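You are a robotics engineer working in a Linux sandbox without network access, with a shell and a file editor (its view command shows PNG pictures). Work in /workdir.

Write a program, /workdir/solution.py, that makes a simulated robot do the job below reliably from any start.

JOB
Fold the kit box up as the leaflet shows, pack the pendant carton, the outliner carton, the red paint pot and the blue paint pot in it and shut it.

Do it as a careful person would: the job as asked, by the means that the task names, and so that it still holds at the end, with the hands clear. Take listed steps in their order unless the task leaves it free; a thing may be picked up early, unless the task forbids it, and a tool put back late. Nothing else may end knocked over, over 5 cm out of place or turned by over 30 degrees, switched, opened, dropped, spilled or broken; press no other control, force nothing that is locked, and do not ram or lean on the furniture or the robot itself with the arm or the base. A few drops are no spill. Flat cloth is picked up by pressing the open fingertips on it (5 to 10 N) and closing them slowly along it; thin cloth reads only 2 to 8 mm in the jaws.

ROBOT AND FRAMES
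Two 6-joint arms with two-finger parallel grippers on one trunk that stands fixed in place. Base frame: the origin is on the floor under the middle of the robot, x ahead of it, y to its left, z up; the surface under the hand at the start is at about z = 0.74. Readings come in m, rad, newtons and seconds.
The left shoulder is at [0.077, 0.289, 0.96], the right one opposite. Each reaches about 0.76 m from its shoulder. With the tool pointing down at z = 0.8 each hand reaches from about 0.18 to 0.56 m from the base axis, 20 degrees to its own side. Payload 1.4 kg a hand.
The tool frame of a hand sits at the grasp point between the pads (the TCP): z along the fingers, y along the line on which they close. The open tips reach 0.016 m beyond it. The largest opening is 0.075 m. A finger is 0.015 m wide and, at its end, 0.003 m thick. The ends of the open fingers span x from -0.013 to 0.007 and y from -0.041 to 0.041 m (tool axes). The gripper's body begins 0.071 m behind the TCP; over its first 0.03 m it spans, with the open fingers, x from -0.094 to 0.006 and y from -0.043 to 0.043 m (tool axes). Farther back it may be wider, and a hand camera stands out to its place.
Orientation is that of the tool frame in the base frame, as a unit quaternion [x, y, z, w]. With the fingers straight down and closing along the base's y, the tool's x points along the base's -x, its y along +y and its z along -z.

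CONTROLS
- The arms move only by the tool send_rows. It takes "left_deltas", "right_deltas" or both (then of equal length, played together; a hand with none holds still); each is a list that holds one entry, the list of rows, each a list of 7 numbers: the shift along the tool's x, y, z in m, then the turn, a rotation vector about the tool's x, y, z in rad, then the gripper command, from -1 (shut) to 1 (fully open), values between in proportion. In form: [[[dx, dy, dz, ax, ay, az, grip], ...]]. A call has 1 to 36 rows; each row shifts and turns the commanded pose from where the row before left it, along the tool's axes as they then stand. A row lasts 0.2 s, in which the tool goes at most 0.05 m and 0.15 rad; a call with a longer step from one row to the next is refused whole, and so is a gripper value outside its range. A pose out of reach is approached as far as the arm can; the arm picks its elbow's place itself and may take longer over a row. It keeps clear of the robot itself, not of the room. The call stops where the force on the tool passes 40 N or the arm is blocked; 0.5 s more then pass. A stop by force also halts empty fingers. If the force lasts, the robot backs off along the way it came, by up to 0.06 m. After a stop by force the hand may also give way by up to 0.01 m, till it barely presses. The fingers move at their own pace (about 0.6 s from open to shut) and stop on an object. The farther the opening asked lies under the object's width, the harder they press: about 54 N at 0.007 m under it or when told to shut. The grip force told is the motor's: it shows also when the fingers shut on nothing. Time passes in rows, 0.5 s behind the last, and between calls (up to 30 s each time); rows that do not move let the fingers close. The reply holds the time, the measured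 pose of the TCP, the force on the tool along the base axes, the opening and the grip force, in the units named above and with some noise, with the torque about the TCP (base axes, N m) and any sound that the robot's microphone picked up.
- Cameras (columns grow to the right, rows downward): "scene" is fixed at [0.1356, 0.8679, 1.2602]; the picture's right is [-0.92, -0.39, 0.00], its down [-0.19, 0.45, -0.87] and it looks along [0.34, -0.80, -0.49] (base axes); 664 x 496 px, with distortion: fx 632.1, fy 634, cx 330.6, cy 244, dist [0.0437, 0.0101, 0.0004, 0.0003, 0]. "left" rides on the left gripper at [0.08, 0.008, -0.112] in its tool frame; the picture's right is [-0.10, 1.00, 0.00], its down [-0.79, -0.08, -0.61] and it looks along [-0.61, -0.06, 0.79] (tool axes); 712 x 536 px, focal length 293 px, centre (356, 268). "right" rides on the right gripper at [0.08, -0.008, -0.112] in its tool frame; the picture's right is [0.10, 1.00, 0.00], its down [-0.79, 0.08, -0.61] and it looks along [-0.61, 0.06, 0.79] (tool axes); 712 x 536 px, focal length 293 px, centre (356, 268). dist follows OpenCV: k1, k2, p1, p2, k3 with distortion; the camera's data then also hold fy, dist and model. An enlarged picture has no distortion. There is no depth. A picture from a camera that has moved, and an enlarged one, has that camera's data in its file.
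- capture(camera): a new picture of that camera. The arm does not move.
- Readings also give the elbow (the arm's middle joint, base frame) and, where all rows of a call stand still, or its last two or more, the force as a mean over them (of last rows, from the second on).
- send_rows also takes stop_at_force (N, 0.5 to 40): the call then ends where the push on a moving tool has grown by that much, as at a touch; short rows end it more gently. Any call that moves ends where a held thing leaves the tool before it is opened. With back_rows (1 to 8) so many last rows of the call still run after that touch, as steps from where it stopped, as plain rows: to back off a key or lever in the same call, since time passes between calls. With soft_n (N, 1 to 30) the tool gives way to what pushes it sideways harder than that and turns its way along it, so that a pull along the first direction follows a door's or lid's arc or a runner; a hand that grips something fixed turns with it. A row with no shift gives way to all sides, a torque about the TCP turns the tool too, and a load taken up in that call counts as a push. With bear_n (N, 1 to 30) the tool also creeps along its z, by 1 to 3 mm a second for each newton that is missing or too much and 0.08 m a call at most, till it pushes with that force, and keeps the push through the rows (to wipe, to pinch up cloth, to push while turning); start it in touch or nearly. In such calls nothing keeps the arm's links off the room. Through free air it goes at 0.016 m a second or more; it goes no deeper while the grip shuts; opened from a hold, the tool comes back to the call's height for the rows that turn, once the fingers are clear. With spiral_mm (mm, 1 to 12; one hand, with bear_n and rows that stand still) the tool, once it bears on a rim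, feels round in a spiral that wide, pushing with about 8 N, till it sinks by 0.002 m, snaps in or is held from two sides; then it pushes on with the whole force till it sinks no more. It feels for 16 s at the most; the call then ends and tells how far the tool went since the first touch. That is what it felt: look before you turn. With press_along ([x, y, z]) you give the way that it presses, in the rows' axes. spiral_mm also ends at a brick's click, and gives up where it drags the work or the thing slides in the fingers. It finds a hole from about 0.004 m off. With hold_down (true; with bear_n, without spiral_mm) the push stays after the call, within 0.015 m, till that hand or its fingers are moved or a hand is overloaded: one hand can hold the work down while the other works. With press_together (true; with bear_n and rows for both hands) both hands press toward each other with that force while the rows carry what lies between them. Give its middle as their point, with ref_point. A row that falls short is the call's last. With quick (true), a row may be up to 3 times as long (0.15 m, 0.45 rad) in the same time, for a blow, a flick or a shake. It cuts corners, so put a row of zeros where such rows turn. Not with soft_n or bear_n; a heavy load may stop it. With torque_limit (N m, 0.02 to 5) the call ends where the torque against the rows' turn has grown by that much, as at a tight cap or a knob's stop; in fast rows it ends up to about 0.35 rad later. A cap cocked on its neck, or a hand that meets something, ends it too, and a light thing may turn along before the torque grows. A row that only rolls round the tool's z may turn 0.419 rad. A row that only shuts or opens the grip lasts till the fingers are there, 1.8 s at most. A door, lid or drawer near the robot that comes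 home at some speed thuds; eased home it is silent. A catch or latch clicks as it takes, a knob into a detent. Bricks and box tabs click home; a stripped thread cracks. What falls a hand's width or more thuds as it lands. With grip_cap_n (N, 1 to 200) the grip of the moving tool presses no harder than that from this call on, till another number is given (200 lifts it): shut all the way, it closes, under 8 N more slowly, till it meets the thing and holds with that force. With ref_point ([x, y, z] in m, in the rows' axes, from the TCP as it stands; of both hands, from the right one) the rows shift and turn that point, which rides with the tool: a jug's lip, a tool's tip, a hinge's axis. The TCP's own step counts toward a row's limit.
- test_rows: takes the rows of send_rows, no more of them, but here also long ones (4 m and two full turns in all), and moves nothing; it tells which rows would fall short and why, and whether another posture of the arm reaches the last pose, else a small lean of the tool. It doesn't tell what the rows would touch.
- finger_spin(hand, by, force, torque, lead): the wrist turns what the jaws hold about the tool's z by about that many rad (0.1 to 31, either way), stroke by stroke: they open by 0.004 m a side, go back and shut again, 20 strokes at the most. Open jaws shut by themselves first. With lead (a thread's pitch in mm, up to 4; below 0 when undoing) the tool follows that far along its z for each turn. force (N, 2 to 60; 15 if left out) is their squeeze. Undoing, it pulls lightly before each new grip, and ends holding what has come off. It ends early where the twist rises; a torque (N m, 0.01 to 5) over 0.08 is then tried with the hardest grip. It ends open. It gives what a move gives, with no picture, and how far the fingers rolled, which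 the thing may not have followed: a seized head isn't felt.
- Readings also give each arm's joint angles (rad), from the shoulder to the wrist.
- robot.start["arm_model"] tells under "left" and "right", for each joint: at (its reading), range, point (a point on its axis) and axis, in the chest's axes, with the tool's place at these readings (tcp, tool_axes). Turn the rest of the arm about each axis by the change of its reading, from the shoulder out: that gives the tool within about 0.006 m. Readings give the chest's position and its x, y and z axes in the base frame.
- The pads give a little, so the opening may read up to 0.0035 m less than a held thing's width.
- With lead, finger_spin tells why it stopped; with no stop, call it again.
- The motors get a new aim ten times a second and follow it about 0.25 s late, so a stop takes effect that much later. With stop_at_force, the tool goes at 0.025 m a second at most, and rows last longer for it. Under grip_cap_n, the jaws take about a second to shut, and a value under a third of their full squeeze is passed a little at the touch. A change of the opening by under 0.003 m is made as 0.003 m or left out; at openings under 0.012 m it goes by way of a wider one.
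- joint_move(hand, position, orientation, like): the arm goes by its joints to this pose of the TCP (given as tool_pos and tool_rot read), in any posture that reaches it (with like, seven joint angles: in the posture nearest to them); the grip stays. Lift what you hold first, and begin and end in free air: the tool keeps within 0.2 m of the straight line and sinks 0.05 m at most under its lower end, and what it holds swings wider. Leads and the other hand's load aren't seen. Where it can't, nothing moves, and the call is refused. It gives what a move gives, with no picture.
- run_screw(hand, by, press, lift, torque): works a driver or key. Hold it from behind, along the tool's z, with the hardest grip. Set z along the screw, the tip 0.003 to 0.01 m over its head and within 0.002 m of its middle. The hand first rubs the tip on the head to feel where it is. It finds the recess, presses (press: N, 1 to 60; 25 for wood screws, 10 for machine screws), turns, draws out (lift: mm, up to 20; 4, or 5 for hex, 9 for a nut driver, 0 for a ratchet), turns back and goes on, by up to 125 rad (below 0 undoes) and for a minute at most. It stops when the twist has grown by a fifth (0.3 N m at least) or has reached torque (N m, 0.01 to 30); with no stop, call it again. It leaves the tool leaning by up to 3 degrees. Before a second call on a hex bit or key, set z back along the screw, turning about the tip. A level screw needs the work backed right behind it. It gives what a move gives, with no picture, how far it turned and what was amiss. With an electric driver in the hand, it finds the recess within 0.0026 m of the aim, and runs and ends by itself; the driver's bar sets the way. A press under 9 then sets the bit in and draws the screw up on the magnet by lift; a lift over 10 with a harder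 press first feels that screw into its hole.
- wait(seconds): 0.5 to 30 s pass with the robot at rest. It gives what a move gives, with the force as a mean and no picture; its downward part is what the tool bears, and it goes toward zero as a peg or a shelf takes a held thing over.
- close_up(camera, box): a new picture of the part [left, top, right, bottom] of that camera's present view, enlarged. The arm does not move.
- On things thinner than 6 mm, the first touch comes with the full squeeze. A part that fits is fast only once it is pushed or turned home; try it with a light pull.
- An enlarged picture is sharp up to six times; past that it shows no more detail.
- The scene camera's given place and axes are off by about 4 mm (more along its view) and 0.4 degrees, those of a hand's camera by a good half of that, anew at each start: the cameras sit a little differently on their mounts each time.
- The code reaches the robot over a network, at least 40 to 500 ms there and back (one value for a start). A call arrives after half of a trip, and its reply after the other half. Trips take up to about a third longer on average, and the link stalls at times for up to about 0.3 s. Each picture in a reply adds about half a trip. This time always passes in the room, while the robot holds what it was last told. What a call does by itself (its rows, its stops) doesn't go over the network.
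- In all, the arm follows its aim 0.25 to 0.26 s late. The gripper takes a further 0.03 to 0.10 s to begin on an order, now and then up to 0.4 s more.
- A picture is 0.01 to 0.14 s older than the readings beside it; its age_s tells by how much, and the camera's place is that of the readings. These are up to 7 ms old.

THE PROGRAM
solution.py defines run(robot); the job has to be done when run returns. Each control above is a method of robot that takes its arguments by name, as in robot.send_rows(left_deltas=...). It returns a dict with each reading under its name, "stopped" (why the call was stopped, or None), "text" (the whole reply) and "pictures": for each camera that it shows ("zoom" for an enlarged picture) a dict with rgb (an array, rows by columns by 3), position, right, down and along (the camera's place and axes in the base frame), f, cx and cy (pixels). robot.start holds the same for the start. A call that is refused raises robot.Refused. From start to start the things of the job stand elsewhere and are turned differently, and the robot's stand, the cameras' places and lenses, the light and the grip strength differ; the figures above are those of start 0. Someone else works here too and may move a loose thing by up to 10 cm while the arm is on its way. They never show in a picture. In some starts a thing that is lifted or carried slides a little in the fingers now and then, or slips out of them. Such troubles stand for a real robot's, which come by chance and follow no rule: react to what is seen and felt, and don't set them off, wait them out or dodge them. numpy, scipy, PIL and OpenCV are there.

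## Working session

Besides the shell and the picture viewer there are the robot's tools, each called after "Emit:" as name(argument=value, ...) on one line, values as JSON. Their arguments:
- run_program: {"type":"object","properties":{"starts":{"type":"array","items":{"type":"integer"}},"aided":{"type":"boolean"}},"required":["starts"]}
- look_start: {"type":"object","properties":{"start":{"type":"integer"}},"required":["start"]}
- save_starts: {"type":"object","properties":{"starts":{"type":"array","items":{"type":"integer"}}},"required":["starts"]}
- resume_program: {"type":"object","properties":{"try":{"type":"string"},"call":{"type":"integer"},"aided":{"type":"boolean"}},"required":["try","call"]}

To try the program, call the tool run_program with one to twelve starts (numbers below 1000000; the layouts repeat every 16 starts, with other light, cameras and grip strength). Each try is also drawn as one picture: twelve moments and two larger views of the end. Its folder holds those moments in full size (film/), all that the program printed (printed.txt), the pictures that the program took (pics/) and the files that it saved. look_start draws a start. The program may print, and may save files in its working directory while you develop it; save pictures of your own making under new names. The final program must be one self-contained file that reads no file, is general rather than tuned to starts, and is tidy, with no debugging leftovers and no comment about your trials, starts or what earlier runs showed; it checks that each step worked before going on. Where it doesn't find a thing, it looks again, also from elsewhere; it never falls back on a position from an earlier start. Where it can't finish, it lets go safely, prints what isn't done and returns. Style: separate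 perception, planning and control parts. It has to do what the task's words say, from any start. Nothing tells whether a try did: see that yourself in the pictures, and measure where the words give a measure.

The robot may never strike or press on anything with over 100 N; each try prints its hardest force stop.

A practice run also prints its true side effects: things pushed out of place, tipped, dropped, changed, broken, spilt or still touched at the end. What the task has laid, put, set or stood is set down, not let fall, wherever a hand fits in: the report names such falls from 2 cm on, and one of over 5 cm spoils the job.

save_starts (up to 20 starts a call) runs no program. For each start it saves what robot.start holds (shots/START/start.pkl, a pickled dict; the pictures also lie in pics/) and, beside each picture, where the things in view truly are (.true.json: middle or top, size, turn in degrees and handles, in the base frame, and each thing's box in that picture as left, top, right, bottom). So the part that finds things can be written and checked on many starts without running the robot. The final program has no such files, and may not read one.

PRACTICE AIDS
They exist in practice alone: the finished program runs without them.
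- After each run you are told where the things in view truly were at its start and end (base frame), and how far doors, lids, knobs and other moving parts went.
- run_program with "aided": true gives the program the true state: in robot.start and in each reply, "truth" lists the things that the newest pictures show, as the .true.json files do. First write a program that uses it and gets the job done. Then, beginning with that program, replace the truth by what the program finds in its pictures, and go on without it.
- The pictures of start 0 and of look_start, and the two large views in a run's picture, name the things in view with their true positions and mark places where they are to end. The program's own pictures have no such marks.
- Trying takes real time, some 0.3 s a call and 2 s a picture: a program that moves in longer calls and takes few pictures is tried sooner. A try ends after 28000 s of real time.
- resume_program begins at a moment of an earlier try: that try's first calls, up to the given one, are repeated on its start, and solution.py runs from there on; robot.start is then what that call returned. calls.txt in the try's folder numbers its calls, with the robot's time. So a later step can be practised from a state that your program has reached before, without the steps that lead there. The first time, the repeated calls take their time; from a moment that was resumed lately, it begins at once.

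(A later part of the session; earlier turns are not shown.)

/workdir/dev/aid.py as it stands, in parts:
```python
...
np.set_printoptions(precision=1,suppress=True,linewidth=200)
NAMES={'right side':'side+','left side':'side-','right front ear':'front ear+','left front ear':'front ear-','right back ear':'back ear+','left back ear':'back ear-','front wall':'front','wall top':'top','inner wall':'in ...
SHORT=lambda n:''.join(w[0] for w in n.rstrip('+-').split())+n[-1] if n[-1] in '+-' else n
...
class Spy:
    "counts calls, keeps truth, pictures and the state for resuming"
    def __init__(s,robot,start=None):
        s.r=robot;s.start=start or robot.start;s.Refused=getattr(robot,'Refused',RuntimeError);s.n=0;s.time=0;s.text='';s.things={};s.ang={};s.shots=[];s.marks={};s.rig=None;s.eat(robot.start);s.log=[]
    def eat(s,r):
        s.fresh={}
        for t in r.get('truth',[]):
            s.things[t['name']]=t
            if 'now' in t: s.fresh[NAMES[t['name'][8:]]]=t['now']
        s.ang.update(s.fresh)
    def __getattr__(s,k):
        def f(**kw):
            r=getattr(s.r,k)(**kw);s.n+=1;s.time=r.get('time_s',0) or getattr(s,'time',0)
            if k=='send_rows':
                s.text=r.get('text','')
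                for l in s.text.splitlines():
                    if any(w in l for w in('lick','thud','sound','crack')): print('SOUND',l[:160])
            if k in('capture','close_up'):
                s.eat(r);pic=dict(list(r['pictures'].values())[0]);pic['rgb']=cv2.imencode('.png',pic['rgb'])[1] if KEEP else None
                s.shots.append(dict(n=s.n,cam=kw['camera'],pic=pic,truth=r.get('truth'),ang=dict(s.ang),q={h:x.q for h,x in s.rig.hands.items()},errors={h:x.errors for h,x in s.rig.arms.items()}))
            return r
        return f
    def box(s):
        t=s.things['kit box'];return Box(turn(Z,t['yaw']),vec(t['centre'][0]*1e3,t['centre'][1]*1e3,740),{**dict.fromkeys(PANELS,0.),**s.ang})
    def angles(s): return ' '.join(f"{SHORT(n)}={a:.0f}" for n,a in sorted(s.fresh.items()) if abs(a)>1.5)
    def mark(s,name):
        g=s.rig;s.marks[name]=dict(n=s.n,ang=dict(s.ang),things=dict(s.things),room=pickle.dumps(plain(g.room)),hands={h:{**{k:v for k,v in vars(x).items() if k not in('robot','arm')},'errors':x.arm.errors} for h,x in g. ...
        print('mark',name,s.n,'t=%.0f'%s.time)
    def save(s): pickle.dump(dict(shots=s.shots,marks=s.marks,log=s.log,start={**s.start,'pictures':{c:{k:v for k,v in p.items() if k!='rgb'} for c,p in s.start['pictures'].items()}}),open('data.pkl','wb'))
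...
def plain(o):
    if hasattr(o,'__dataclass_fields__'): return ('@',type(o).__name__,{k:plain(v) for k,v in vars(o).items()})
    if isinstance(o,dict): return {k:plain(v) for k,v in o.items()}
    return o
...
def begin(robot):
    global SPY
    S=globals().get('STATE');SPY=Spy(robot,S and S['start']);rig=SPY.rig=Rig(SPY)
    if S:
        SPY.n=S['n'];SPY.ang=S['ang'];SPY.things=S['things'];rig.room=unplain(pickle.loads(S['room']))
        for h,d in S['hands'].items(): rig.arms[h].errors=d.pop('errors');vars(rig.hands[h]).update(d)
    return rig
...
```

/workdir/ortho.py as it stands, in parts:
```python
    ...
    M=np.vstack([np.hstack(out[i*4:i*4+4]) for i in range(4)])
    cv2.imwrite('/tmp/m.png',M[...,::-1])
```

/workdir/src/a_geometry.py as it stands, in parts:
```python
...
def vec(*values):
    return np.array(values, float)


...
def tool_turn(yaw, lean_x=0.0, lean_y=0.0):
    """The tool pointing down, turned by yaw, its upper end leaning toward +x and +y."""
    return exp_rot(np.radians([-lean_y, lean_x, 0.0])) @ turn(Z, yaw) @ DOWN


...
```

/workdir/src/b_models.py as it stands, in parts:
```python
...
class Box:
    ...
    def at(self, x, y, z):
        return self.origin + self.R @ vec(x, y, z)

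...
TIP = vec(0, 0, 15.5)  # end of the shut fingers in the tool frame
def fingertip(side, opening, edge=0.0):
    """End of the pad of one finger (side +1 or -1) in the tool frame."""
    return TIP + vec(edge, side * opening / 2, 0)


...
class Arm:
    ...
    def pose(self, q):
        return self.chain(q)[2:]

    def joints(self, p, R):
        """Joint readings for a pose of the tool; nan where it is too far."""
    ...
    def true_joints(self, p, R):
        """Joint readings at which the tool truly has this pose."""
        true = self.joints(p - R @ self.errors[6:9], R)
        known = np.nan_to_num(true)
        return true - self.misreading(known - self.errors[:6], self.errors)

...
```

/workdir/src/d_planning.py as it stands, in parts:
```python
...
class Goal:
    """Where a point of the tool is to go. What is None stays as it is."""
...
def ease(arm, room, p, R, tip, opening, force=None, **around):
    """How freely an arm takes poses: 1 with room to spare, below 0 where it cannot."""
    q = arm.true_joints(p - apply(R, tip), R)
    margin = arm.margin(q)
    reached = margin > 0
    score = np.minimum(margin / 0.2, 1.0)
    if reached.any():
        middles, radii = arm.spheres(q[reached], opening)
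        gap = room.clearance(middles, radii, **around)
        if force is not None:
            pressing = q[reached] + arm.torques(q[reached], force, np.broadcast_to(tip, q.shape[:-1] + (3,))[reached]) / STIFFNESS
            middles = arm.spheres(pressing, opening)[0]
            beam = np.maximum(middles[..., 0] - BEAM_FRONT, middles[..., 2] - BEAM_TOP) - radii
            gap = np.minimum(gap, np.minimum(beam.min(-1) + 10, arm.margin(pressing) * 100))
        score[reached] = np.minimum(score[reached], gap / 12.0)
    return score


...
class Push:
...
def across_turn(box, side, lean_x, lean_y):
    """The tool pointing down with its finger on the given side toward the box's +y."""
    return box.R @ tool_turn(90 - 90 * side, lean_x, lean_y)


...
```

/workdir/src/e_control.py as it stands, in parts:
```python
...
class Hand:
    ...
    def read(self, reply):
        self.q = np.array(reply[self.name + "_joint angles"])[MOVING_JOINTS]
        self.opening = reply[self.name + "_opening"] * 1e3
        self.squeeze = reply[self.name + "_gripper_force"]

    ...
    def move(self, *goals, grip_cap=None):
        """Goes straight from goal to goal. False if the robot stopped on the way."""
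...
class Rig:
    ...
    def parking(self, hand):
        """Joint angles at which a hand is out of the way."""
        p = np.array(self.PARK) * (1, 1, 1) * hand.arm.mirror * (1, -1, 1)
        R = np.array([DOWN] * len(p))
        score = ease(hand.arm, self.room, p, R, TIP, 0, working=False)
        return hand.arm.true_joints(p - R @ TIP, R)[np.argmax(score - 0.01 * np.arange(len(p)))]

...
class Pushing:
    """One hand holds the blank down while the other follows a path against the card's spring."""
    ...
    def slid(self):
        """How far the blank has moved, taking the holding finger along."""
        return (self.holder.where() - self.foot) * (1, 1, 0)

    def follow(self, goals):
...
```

```bash
cd /workdir
cat > sim.py <<'E'
"own rough physics model of blank + two soft arms, same API as the robot"
import sys,pickle,glob,os,time,numpy as np,mujoco,cv2
def load(*extra):
    G={'__name__':'sol'};src=''.join(open(f).read() for f in sorted(glob.glob('/workdir/src/[a-f]_*.py')))+open('/workdir/dev/aid.py').read()+''.join(open(f'/workdir/dev/{e}.py').read() for e in extra)
    exec(compile(src,'/tmp/all.py','exec'),G);open('/tmp/all.py','w').write(src);G['KEEP']=False;G['SIM']=True
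    G['Arm'].misreading=lambda s,q,e:e[:6]+0*q
    return G
LIM={'side':135,'inner':155,'top':155,'front':160,'back':160,'lid':160}
f3=lambda v:' '.join('%.6f'%x for x in np.ravel(v))
class Sim:
    Refused=RuntimeError
    def __init__(s,G,pose=(367,32,4),state={},mu=.35,muf=.7,mut=.35,seed=0,err=0.,lock=()):
        s.G=G;s.start=pickle.load(open('/workdir/shots/9/start.pkl','rb'));P=G['PANELS'];s.names=[n for n in P if n!='base'];rng=np.random.default_rng(seed);s.lock=list(lock);s.latched=False
        meshes=[];s.polys={}
        def mesh(n,pts): meshes.append(f'<mesh name="{n}" vertex="{f3(np.array(pts)/1e3)}"/>');return n
        def panel(n):
            p=P[n];o=np.array(p.outline,float);pv=np.array(p.pivot,float)
            if n=='inner': o=o[o[:,1]>-192]
            rel=pv-(np.array(P[p.parent].pivot) if p.parent else 0);area=cv2.contourArea(o.astype(np.float32))*1e-6
            g=f'<geom type="mesh" mesh="{mesh(n,[(*(v-pv),z) for v in o for z in(-1.5,1.5)])}" mass="{area*.5}" friction="{mu}" contype="1" conaffinity="7"/>'+''.join(panel(c) for c in P if P[c].parent==n)
            if not p.parent: return f'<body name="base" pos="{pose[0]/1e3} {pose[1]/1e3} .7415" euler="0 0 {np.radians(pose[2])}"><joint type="free" armature="1e-4"/>{g}</body>'
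            return f'<body name="{n}" pos="{f3(rel/1e3)} 0"><joint name="{n}" axis="{f3(p.axis)} 0" range="-.3 {np.radians(LIM.get(n.rstrip("+-"),160))}" armature="1e-4" damping=".004" solreflimit=".004 1" solimplimit=".99 .999 .001"/>{g}</body>'
        box=panel('base');arms='';act='';eq=''
        for sd in(1,-1):
            cs=lambda h,b,t:[(x,sd*y,15.5-h) for x in(6,b) for y in(0,t)]
            mesh(f'f{sd}a',cs(0,-7,3)+cs(25,-28,6));mesh(f'f{sd}b',cs(25,-28,6)+cs(48,-52,14));mesh(f'f{sd}c',cs(48,-52,14)+cs(72,-88,23))
        for h in('left','right'):
            m=np.array([1,-1 if h=='left' else 1,1.]);t='';n=0
            for j,(pos,ax) in enumerate(zip([(60,-300,960),(20,0,0),(0,0,264),(-60,0,245),(0,0,74),(0,0,0)],[2,1,1,1,0,1])):
                kp=G['STIFFNESS'][j]/1e3;a=f3(np.eye(3)[ax]*m*m[1]);I='<inertial pos="0 0 0" mass=".2" diaginertia="1e-4 1e-4 1e-4"/>'
                give=f'<joint axis="{a}" stiffness="83" damping="1" armature=".002"/>' if j in(3,4) else ''
                t+=f'<body pos="{f3(np.array(pos)*m/1e3)}" gravcomp="1">{I}<joint name="{h}{j}" axis="{a}" armature="{kp*1e-3}" damping="{kp*.08}" frictionloss="{kp*G["DEAD_BAND"][j]*rng.uniform(.8,1.2)}" solimpfriction=".99 .999 .001" solreffriction=".004 1"/>{give}'
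                act+=f'<position joint="{h}{j}" kp="{kp}"/>'
            Rz=G['Arm'].ZERO_TURN;pt=(Rz@G['Arm'].TOOL)*m;Rz=Rz*np.outer(m,m);C=f'contype="2" conaffinity="{4|(16 if h=="left" else 8)}" priority="1" friction="{muf}" mass=".02"'.replace('contype="2"',f'contype="{2|(8 if h=="left" else 16)}"')
            t+=f'<body name="{h}" pos="{f3(pt/1e3)}" xyaxes="{f3(Rz[:,0])} {f3(Rz[:,1])}" gravcomp="1"><geom type="box" pos="-.044 0 -.086" size=".05 .043 .015" {C}/><geom type="cylinder" pos="-.044 0 -.14" size=".029 .05" {C}/><geom type="capsule" fromto="0 0 -.12 .08 0 -.118" size=".008" {C}/><geom type="sphere" pos=".086 0 -.114" size=".022" {C}/>'
            for sd in(1,-1): t+=f'<body gravcomp="1"><joint name="{h}f{sd}" type="slide" axis="0 {sd} 0" range="0 .0375" armature=".5" damping="60"/>'+''.join(f'<geom type="mesh" mesh="f{sd}{k}" {C}/>' for k in'abc')+'</body>'
            arms+=t+'</body>'*7;eq+=f'<joint joint1="{h}f1" joint2="{h}f-1" solref=".004 1" solimp=".99 .999 .001"/>';act+=f'<position joint="{h}f1" kp="30000" forcerange="-108 108"/>'
        eq+='<connect name="latch" body1="inner" body2="base" anchor="0 -.0497 0" active="false" solref=".02 1"/>'
        s.m=M=mujoco.MjModel.from_xml_string(f'''<mujoco><compiler angle="radian"/><option timestep=".001" integrator="implicitfast" cone="elliptic" impratio="10"><flag multiccd="enable"/></option>
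<default><geom solref=".004 1" solimp=".98 .995 .001"/></default><asset>{"".join(meshes)}</asset><worldbody><geom type="plane" size="2 2 1" pos="0 0 .74" contype="4" conaffinity="0" friction="{mut}" priority="1"/>{box}{arms}</worldbody><equality>{eq}</equality><actuator>{act}</actuator></mujoco>''')
        s.d=D=mujoco.MjData(M);J=lambda n:M.joint(n).id;s.j=np.array([J(n) for n in s.names]);s.qa=M.jnt_qposadr[s.j];s.da=M.jnt_dofadr[s.j]
        M.eq_data[-1,3:6]=(0,-.0747,.0033);M.dof_solimp[s.da,:2]=.99,.999;M.dof_solref[s.da,0]=.004
        s.L=np.array([{'side':156,'back ear':48,'front ear':48,'front':155,'top':147,'inner':147,'back':153,'lid':145,'flap':134,'wing':140}[n.rstrip('+-')] for n in s.names])/156*rng.uniform(1-err*.1,1+err*.1,len(s.names))
        s.mx=np.array([float(state.get(n,(0,0))[0]) for n in s.names]);D.qpos[s.qa]=np.radians([state.get(n,(0,0))[1] for n in s.names])
        s.h={}
        for i,h in enumerate(('left','right')):
            a=G['Arm'](h,s.start);qa=M.jnt_qposadr[[J(f'{h}{j}') for j in range(6)]];off=rng.normal(0,1,6)*err*np.array([.004,.003,.003,.005,.005,.005])
            s.h[h]=dict(a=a,qa=qa,c=slice(7*i,7*i+6),g=7*i+6,fa=M.jnt_qposadr[[J(f'{h}f1'),J(f'{h}f-1')]],off=off,cmd=a.start_joints.copy(),grip=.075,cap=54)
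            D.qpos[qa]=D.ctrl[7*i:7*i+6]=a.start_joints+off;D.qpos[s.h[h]['fa']]=D.ctrl[7*i+6]=.0375
        s.ang=np.zeros(len(s.names));s.step(.3);s.start={**s.start,**s.reply(),'truth':s.truth()};s.film=[]
    def place(s,rig,h,q,w=0):
        "teleport"
        H=s.h[h];s.d.qpos[H['qa']]=s.d.ctrl[H['c']]=q+H['off'];H['cmd']=q.copy();s.d.qpos[H['fa']]=s.d.ctrl[H['g']]=w/2e3;H['grip']=w/1e3;x=rig.hands[h];x.q=x.aim=x.command=q.copy();x.grip=x.opening=w
    def step(s,T,goal={}):
        M,D=s.m,s.d;n=int(round(T/.01));a={h:D.ctrl[s.h[h]['c']].copy() for h in goal}
        for k in range(n):
            th=s.ang=np.degrees(D.qpos[s.qa]);mx=s.mx=np.maximum(s.mx,th);My=s.L*np.interp(mx,[14,40],[.19,.14]);top=np.maximum(mx,14);rest=np.maximum(.52*top-7,0)
            M.jnt_stiffness[s.j]=.89*My/np.radians(top-rest);M.qpos_spring[s.qa]=np.radians(rest);M.dof_frictionloss[s.da]=.11*My*np.interp(mx,[14,30],[.4,1])
            for h,H in s.h.items():
                if h in goal: D.ctrl[H['c']]=a[h]+(goal[h]+H['off']-a[h])*(k+1)/n
                D.ctrl[H['g']]+=np.clip(H['grip']/2-D.ctrl[H['g']],-6e-4,6e-4);M.actuator_forcerange[H['g']]=-2*H['cap'],108
            mujoco.mj_step(M,D,10)
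            if not s.latched and s.gap()<LATCH: s.latched=True;D.eq_active[-1]=1
    def gap(s):
        b,i=s.d.body('base'),s.d.body('inner');return np.linalg.norm(b.xmat.reshape(3,3).T@(i.xpos+i.xmat.reshape(3,3)@(0,-.0497,0)-b.xpos)-(0,-.0747,.0033))*1e3
    def reply(s):
        r=dict(stopped=None,text='',time_s=s.d.time)
        for h,H in s.h.items():
            r[h+'_joint angles']=list(np.insert(s.d.qpos[H['qa']]-H['off'],2,0));r[h+'_opening']=s.d.qpos[H['fa']].sum();r[h+'_gripper_force']=max(-s.d.actuator_force[H['g']]/2,0)
        return r
    def send_rows(s,grip_cap_n=None,**kw):
        rows={h:kw[h+'_deltas'][0] for h in s.h if h+'_deltas' in kw};was=s.latched
        for k in range(len(list(rows.values())[0])):
            goal={}
            for h in rows:
                H=s.h[h];r=np.array(rows[h][k]);p,R=H['a'].pose(H['cmd']);H['cmd']=goal[h]=H['a'].joints(p+R@r[:3]*1e3,R@s.G['exp_rot'](r[3:6]));H['grip']=(r[6]+1)*.0375
                if grip_cap_n: H['cap']=min(grip_cap_n,54)
            s.step(.2,goal)
        s.step(.4);return {**s.reply(),'text':'A click.' if s.latched>was else ''}
    def wait(s,seconds): s.step(min(seconds,1));return s.reply()
    def truth(s):
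        b=s.d.body('base');R=b.xmat.reshape(3,3);inv={v:k for k,v in s.G['NAMES'].items()}
        return [dict(name='kit box',centre=list(b.xpos),yaw=np.degrees(np.arctan2(R[1,0],R[0,0])))]+[dict(name='kit box '+inv[n],now=a) for n,a in zip(s.names,s.ang)]
    def capture(s,camera,**k): return {**s.reply(),'truth':s.truth(),'pictures':{camera:dict(rgb=None)}}
    def close_up(s,**k):
        s.film.append(s.d.qpos.copy());return s.capture('zoom')
    def draw(s,frames,view=(70,25),at=(0,-60,40),scale=1.5,cols=4,size=(320,240)):
        M,D=s.m,mujoco.MjData(s.m);ims=[];az,el=np.radians(view);d=np.array([np.cos(az)*np.cos(el),np.sin(az)*np.cos(el),np.sin(el)]);r=np.array([-np.sin(az),np.cos(az),0]);u=np.cross(d,r)
        from scipy.spatial import ConvexHull
        for q in frames:
            D.qpos[:]=q;mujoco.mj_kinematics(M,D);b=D.body('base');Rb=b.xmat.reshape(3,3);im=np.full((size[1],size[0],3),235,np.uint8);zb=np.full(im.shape[:2],-1e9);yy,xx=np.mgrid[:size[1],:size[0]]
            for g in range(M.ngeom):
                if M.geom_type[g]==7: k=M.geom_dataid[g];V=M.mesh_vert[M.mesh_vertadr[k]:][:M.mesh_vertnum[k]]
                elif M.geom_type[g]==6: V=np.array([(x,y,z) for x in(-1,1) for y in(-1,1) for z in(-1,1)])*M.geom_size[g]
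                else: continue
                V=((V@D.geom_xmat[g].reshape(3,3).T+D.geom_xpos[g]-b.xpos)@Rb*1e3-at)@np.array([r,-u,d]).T*scale+(size[0]/2,size[1]/2,0);H=ConvexHull(V);card=M.geom_contype[g]==1
                for t,e in zip(H.simplices,H.equations):
                    if e[2]<.02: continue
                    mk=cv2.fillConvexPoly(np.zeros(im.shape[:2],np.uint8),np.int32(V[t,:2]*8),1,8,3)>0;z=-(e[0]*xx+e[1]*yy+e[3])/e[2];mk&=np.minimum(z,V[t,2].max())>zb;zb[mk]=np.minimum(z,V[t,2].max())[mk]
                    im[mk]=np.array((90+g*37%60,160+g*53%50,230) if card else(150,150,150))*(.55+.45*abs(e[:3]@(.4,-.6,.7)))
            ims.append(im)
        ims+=[ims[0]*0]*(-len(ims)%cols);cv2.imwrite('/tmp/m.png',np.vstack([np.hstack(ims[i:i+cols]) for i in range(0,len(ims),cols)]))
LATCH=2.5
def trial(G,fn,quiet=False,**kw):
    sim=Sim(G,**kw);rig=G['begin'](sim);G['VERB']=not quiet;rig.room.box=G['SPY'].box()
    for h in rig.hands.values(): sim.place(rig,h.name,rig.parking(h))
    try: out=fn(rig)
    except G['Trouble'] as e: out='TROUBLE %s'%e
    return sim,out
TRAY={**{n+s:(135,a) for s in'+-' for n,a in(('side',67),('back ear',68),('front ear',68))}}
E
cat > /tmp/t1.py <<'E'
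import sys;sys.path.insert(0,'/workdir')
from sim import *
G=load('e12');t=time.time()
sim,out=trial(G,G['main'],state={**TRAY,'inner':(96,51)});print(out,time.time()-t)
sim.draw(sim.film[12:20],view=(10,15),at=(0,-70,45),scale=1.6)
E
cd /tmp && python3 t1.py
```

```text
plan right 0.94 x[-1. -0.  0.] z[ 0.  0. -1.] hold [ -0. 108.   3.] x[-0.6 -0.8  0. ] z[ 0.  0. -1.]
  [   0 -173   12] e [  1 -17  -1] F [ 0  5 -2] sl [0 0] [0 0] front=-4 top=-5 inner=20 fe+=68 fe-=68 s+=66 s-=66
  [   0 -157    2] e [  2 -33   0] F [  0  14 -12] sl [0 0] [0 1] front=-7 top=-6 inner=13 fe+=68 fe-=68 s+=66 s-=66
  [   0 -144    2] e [  4 -44   0] F [  1  21 -15] sl [0 0] [0 1] front=-7 top=-6 inner=13 fe+=68 fe-=68 s+=66 s-=66
  [   0 -140   12] e [  6 -27  -8] F [ 0 16 -1] sl [0 0] [ 1 22] front=-11 top=-5 inner=18 fe+=68 fe-=68 s+=66 s-=66
  [   0 -136   23] e [ 5 28 25] F [0 4 0] sl [0 0] [ 1 28] front=8 top=9 inner=85 fe+=68 fe-=68 s+=66 s-=66
  [   0 -130   34] e [ 5 17  9] F [-1  2 -2] sl [0 0] [ 1 28] front=5 top=7 inner=84 fe+=67 fe-=67 s+=66 s-=66
  [   0 -121   44] e [ 0  1 -5] F [-1  2 -1] sl [0 0] [ 1 28] front=2 top=5 inner=77 fe+=67 fe-=67 s+=66 s-=66
  [   0 -111   52] e [-1 -3 -9] F [-1  2 -1] sl [0 0] [ 1 28] front=6 top=8 inner=80 fe+=67 fe-=67 s+=66 s-=66
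  [   0 -146   35] e [-2 -1 -2] F [0 0 0] sl [0 0] [ 1 28] front=1 top=1 inner=49 fe+=67 fe-=67 s+=66 s-=66
  [   0 -166   66] e [-2  0 -2] F [0 0 0] sl [0 0] [ 1 28] front=0 top=1 inner=49 fe+=67 fe-=67 s+=66 s-=66
  [   0 -136   72] e [0 2 0] F [0 0 0] sl [0 0] [ 1 28] front=0 top=1 inner=49 fe+=67 fe-=67 s+=66 s-=66
  [   0 -113   79] e [1 4 1] F [0 0 1] sl [0 0] [ 1 28] front=0 top=0 inner=49 fe+=67 fe-=67 s+=66 s-=66
  [  0 -91  82] e [1 5 4] F [0 0 0] sl [0 0] [ 1 28] front=0 top=0 inner=48 fe+=67 fe-=67 s+=65 s-=65
  [  0 -73  80] e [-1  2  0] F [0 0 0] sl [0 0] [ 1 28] front=-0 top=0 inner=48 fe+=67 fe-=67 s+=65 s-=65
  [  0 -57  73] e [-1 -1 -4] F [0 0 0] sl [0 0] [ 1 28] front=-0 top=0 inner=48 fe+=67 fe-=67 s+=65 s-=65
  [  0 -46  61] e [ -3  -7 -10] F [0 0 0] sl [0 0] [ 1 27] front=-0 top=0 inner=48 fe+=67 fe-=67 s+=65 s-=65
  [  0 -45  48] e [ -1 -10  -8] F [0 0 0] sl [0 0] [ 1 27] front=-0 top=0 inner=48 fe+=67 fe-=67 s+=65 s-=65
  [  0 -46  33] e [ 1 -2  0] F [0 0 0] sl [0 0] [ 1 27] front=-0 top=0 inner=48 fe+=67 fe-=67 s+=65 s-=65
  [  0 -48  20] e [2 3 6] F [0 0 0] sl [0 0] [ 1 27] front=-0 top=0 inner=47 fe+=67 fe-=67 s+=65 s-=65
  [  0 -48  10] e [2 2 6] F [0 0 0] sl [0 0] [ 1 27] front=-0 top=0 inner=47 fe+=67 fe-=67 s+=65 s-=65
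mark over 46 t=34
  [  0 -84  10] e [0 2 3] F [0 0 0] sl [0 0] [ 1 27] front=-0 top=0 inner=47 fe+=67 fe-=67 s+=65 s-=65
   w 28.0 f 0.0
  [  0 -84  10] e [-1  1  1] F [0 0 0] sl [0 0] [ 1 27] front=-0 top=0 inner=47 fe+=67 fe-=67 s+=65 s-=65
   w 18.0 f 0.0
  [  0 -84  10] e [0 1 0] F [0 0 0] sl [0 0] [ 1 27] front=-0 top=0 inner=47 fe+=61 fe-=67 s+=65 s-=65
   w 10.0 f 0.1
  [  0 -84  10] e [4 3 4] F [ 0  0 -1] sl [0 0] [ 1 27] front=0 top=0 inner=47 fe+=63 fe-=67 s+=60 s-=65
   w 3.6 f 27.0
mark pinched 54 t=38
be+=67 be-=67 fe+=60 fe-=67 inner=46 s+=60 s-=65
mark front 62 t=51
None 5.415363311767578
```

```bash
cd /workdir; cat > /tmp/fr.py <<'E'
import sys;sys.path.insert(0,'/workdir')
from sim import *
G=load();globals().update({k:v for k,v in G.items() if k[0]!='_' and k not in('load','run')})
def roll(way,pinch=-3,du=0,dz=0,press=0):
    def fn(rig):
        G['WATCH']=['front','top','inner','front ear+','side+'];B=rig.room.box;S=G['SPY'].r
        path=[Goal(B.at(0,u+du-81.5,z+dz),across_turn(B,1,0,l),fingertip(1,w),w,B.R@vec(0,a,b)) for u,z,l,w,a,b in way]
        R=B.R@tool_turn(-30);pu=Pushing(rig,Push('right',path,Goal(B.at(0,108,3),R,TIP),1));h=pu.hand
        S.place(rig,'left',rig.arms['left'].true_joints(B.at(0,108,48)-R@TIP,R));g=path[0];S.place(rig,'right',h.arm.true_joints(g.p-g.R@g.tip,g.R),g.grip)
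        pu.begin();pu.follow(path[1:]);g=path[-1]
        for w in(28,18,0):
            goal=Goal(B.at(0,pinch+du-81.5,max(10+dz,6))+pu.slid(),g.R,fingertip(-1,max(w,10)),w)
            h.trim*=.5;h.move(goal,grip_cap=200 if w==0 else 25);G['watch_push'](pu,goal)
        a=dict(zip(S.names,S.ang));return '%s w%.0f gap%.0f f%.0f t%.0f i%.0f e%.0f s%.0f'%('OK ' if S.latched else 'no ',h.opening,S.gap(),a['front'],a['top'],a['inner'],a['front ear+'],a['side+'])
    return fn
E
cat > /tmp/t1.py <<'E'
from fr import *
way=[(-85,66,-25,30,0,0),(-55, 72, -22, 55, 0.5, 0), (-32, 79, -22, 55, 1.5, 0), (-10, 82, -22, 55, 2, 0), (8, 80, -22, 55, 2.5, -1),(24, 73, -22, 55, 2.5, -2), (35, 61, -22, 52, 2, -4), (36, 48, -14, 43, 0.5, -5), (35, 33, -5, 41, 0, -4),(33, 20, 0, 39, 0, -2)]
for mu in(.2,.5):
    sim,out=trial(G,roll(way),state={**TRAY,'inner':(96,51),'front':(69,32)},mu=mu);print(out)
sim.draw(sim.film[3:11],view=(10,15),at=(0,-70,45),scale=1.6)
E
cd /tmp && time python3 t1.py
```

```text
  [   0 -136   72] e [0 0 0] F [0 1 0] sl [0 0] [0 0] front=34 top=2 inner=51 fe+=68 s+=67
  [   0 -114   79] e [0 2 1] F [0 1 0] sl [0 0] [0 0] front=48 top=4 inner=60 fe+=68 s+=66
  [  0 -92  82] e [0 2 3] F [ 0  2 -1] sl [0 0] [0 0] front=61 top=5 inner=63 fe+=75 s+=66
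  [  0 -74  80] e [0 0 0] F [ 0  2 -1] sl [0 0] [0 0] front=71 top=7 inner=68 fe+=81 s+=66
  [  0 -58  73] e [0 0 2] F [ 0  2 -3] sl [0 0] [0 0] front=82 top=7 inner=70 fe+=97 s+=66
  [  0 -47  61] e [0 3 5] F [ 0  1 -5] sl [0 0] [0 0] front=93 top=7 inner=74 fe+=119 s+=72
  [  0 -46  48] e [ 0 -3 -2] F [ 0  0 -6] sl [0 0] [0 0] front=90 top=13 inner=106 fe+=91 s+=83
  [  0 -47  33] e [1 1 0] F [ 0 -1 -5] sl [0 0] [0 0] front=90 top=13 inner=118 fe+=90 s+=84
  [  0 -48  20] e [2 4 3] F [ 0 -1 -4] sl [0 0] [0 0] front=90 top=12 inner=123 fe+=90 s+=85
  [  0 -85  10] e [2 2 5] F [ 0  0 -2] sl [0 0] [0 0] front=90 top=18 inner=134 fe+=90 s+=88
  [  0 -85  10] e [2 1 3] F [ 0  0 -1] sl [0 0] [0 0] front=90 top=38 inner=128 fe+=90 s+=89
  [  0 -85  10] e [2 1 3] F [ 0  0 -1] sl [0 0] [0 0] front=91 top=53 inner=127 fe+=90 s+=89
no  w8 gap4 f91 t53 i127 e90 s89
  [   0 -136   72] e [0 0 0] F [0 1 0] sl [0 0] [0 0] front=34 top=2 inner=51 fe+=68 s+=67
  [   0 -114   79] e [0 2 1] F [0 1 0] sl [0 0] [0 0] front=48 top=4 inner=60 fe+=68 s+=66
  [  0 -92  82] e [0 2 3] F [ 0  2 -1] sl [0 0] [0 0] front=60 top=6 inner=64 fe+=74 s+=64
  [  0 -74  80] e [0 0 0] F [ 0  2 -1] sl [0 0] [0 0] front=71 top=7 inner=68 fe+=81 s+=63
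  [  0 -58  73] e [0 1 2] F [ 0  2 -3] sl [0 0] [0 0] front=84 top=5 inner=68 fe+=99 s+=63
  [  0 -47  61] e [0 6 7] F [ 1  1 -5] sl [0 0] [0 0] front=97 top=6 inner=67 fe+=121 s+=68
  [  0 -46  48] e [ 1  8 16] F [  1   0 -12] sl [0 0] [0 0] front=100 top=7 inner=68 fe+=129 s+=71
  [  0 -47  33] e [ 3 11 28] F [  1   1 -18] sl [0 0] [0 0] front=101 top=9 inner=70 fe+=134 s+=73
  [  0 -48  20] e [ 4 13 40] F [  1   1 -22] sl [0 0] [0 0] front=100 top=10 inner=71 fe+=136 s+=75
  [  0 -85  10] e [ 5 13 48] F [  1   0 -23] sl [0 0] [0 0] front=100 top=8 inner=74 fe+=136 s+=75
  [  0 -85  10] e [ 5 13 49] F [  1   1 -22] sl [0 0] [0 0] front=99 top=9 inner=74 fe+=135 s+=75
  [  0 -85  10] e [ 5 10 51] F [  1   1 -22] sl [0 0] [0 0] front=98 top=8 inner=69 fe+=128 s+=72
no  w0 gap79 f98 t8 i69 e128 s72
real	0m5.260s
user	0m5.400s
sys	0m0.044s
```

```bash
cd /workdir; ls; ls src dev; wc -l src/*.py dev/*.py sim.py
```

```text
dev
dry.py
mk.sh
mont.py
ortho.py
pics
runs
shots
sim.py
solution.py
src
start0
v.sh
dev:
aid.py
ana.py
e1.py
e10.py
e11.py
e12.py
e13.py
e2.py
e3.py
e4.py
e5.py
e6.py
e7.py
e8.py
e9.py
kin.py
lib0.py
lib1.py
model.py

src:
a_geometry.py
b_models.py
d_planning.py
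e_control.py
   82 src/a_geometry.py
  247 src/b_models.py
  287 src/d_planning.py
  274 src/e_control.py
   96 dev/aid.py
    2 dev/ana.py
   13 dev/e1.py
    8 dev/e10.py
   23 dev/e11.py
   13 dev/e12.py
    6 dev/e13.py
   15 dev/e2.py
   23 dev/e3.py
   14 dev/e4.py
   20 dev/e5.py
   20 dev/e6.py
   34 dev/e7.py
   14 dev/e8.py
   14 dev/e9.py
   32 dev/kin.py
   82 dev/lib0.py
  150 dev/lib1.py
   93 dev/model.py
  110 sim.py
 1672 total
```

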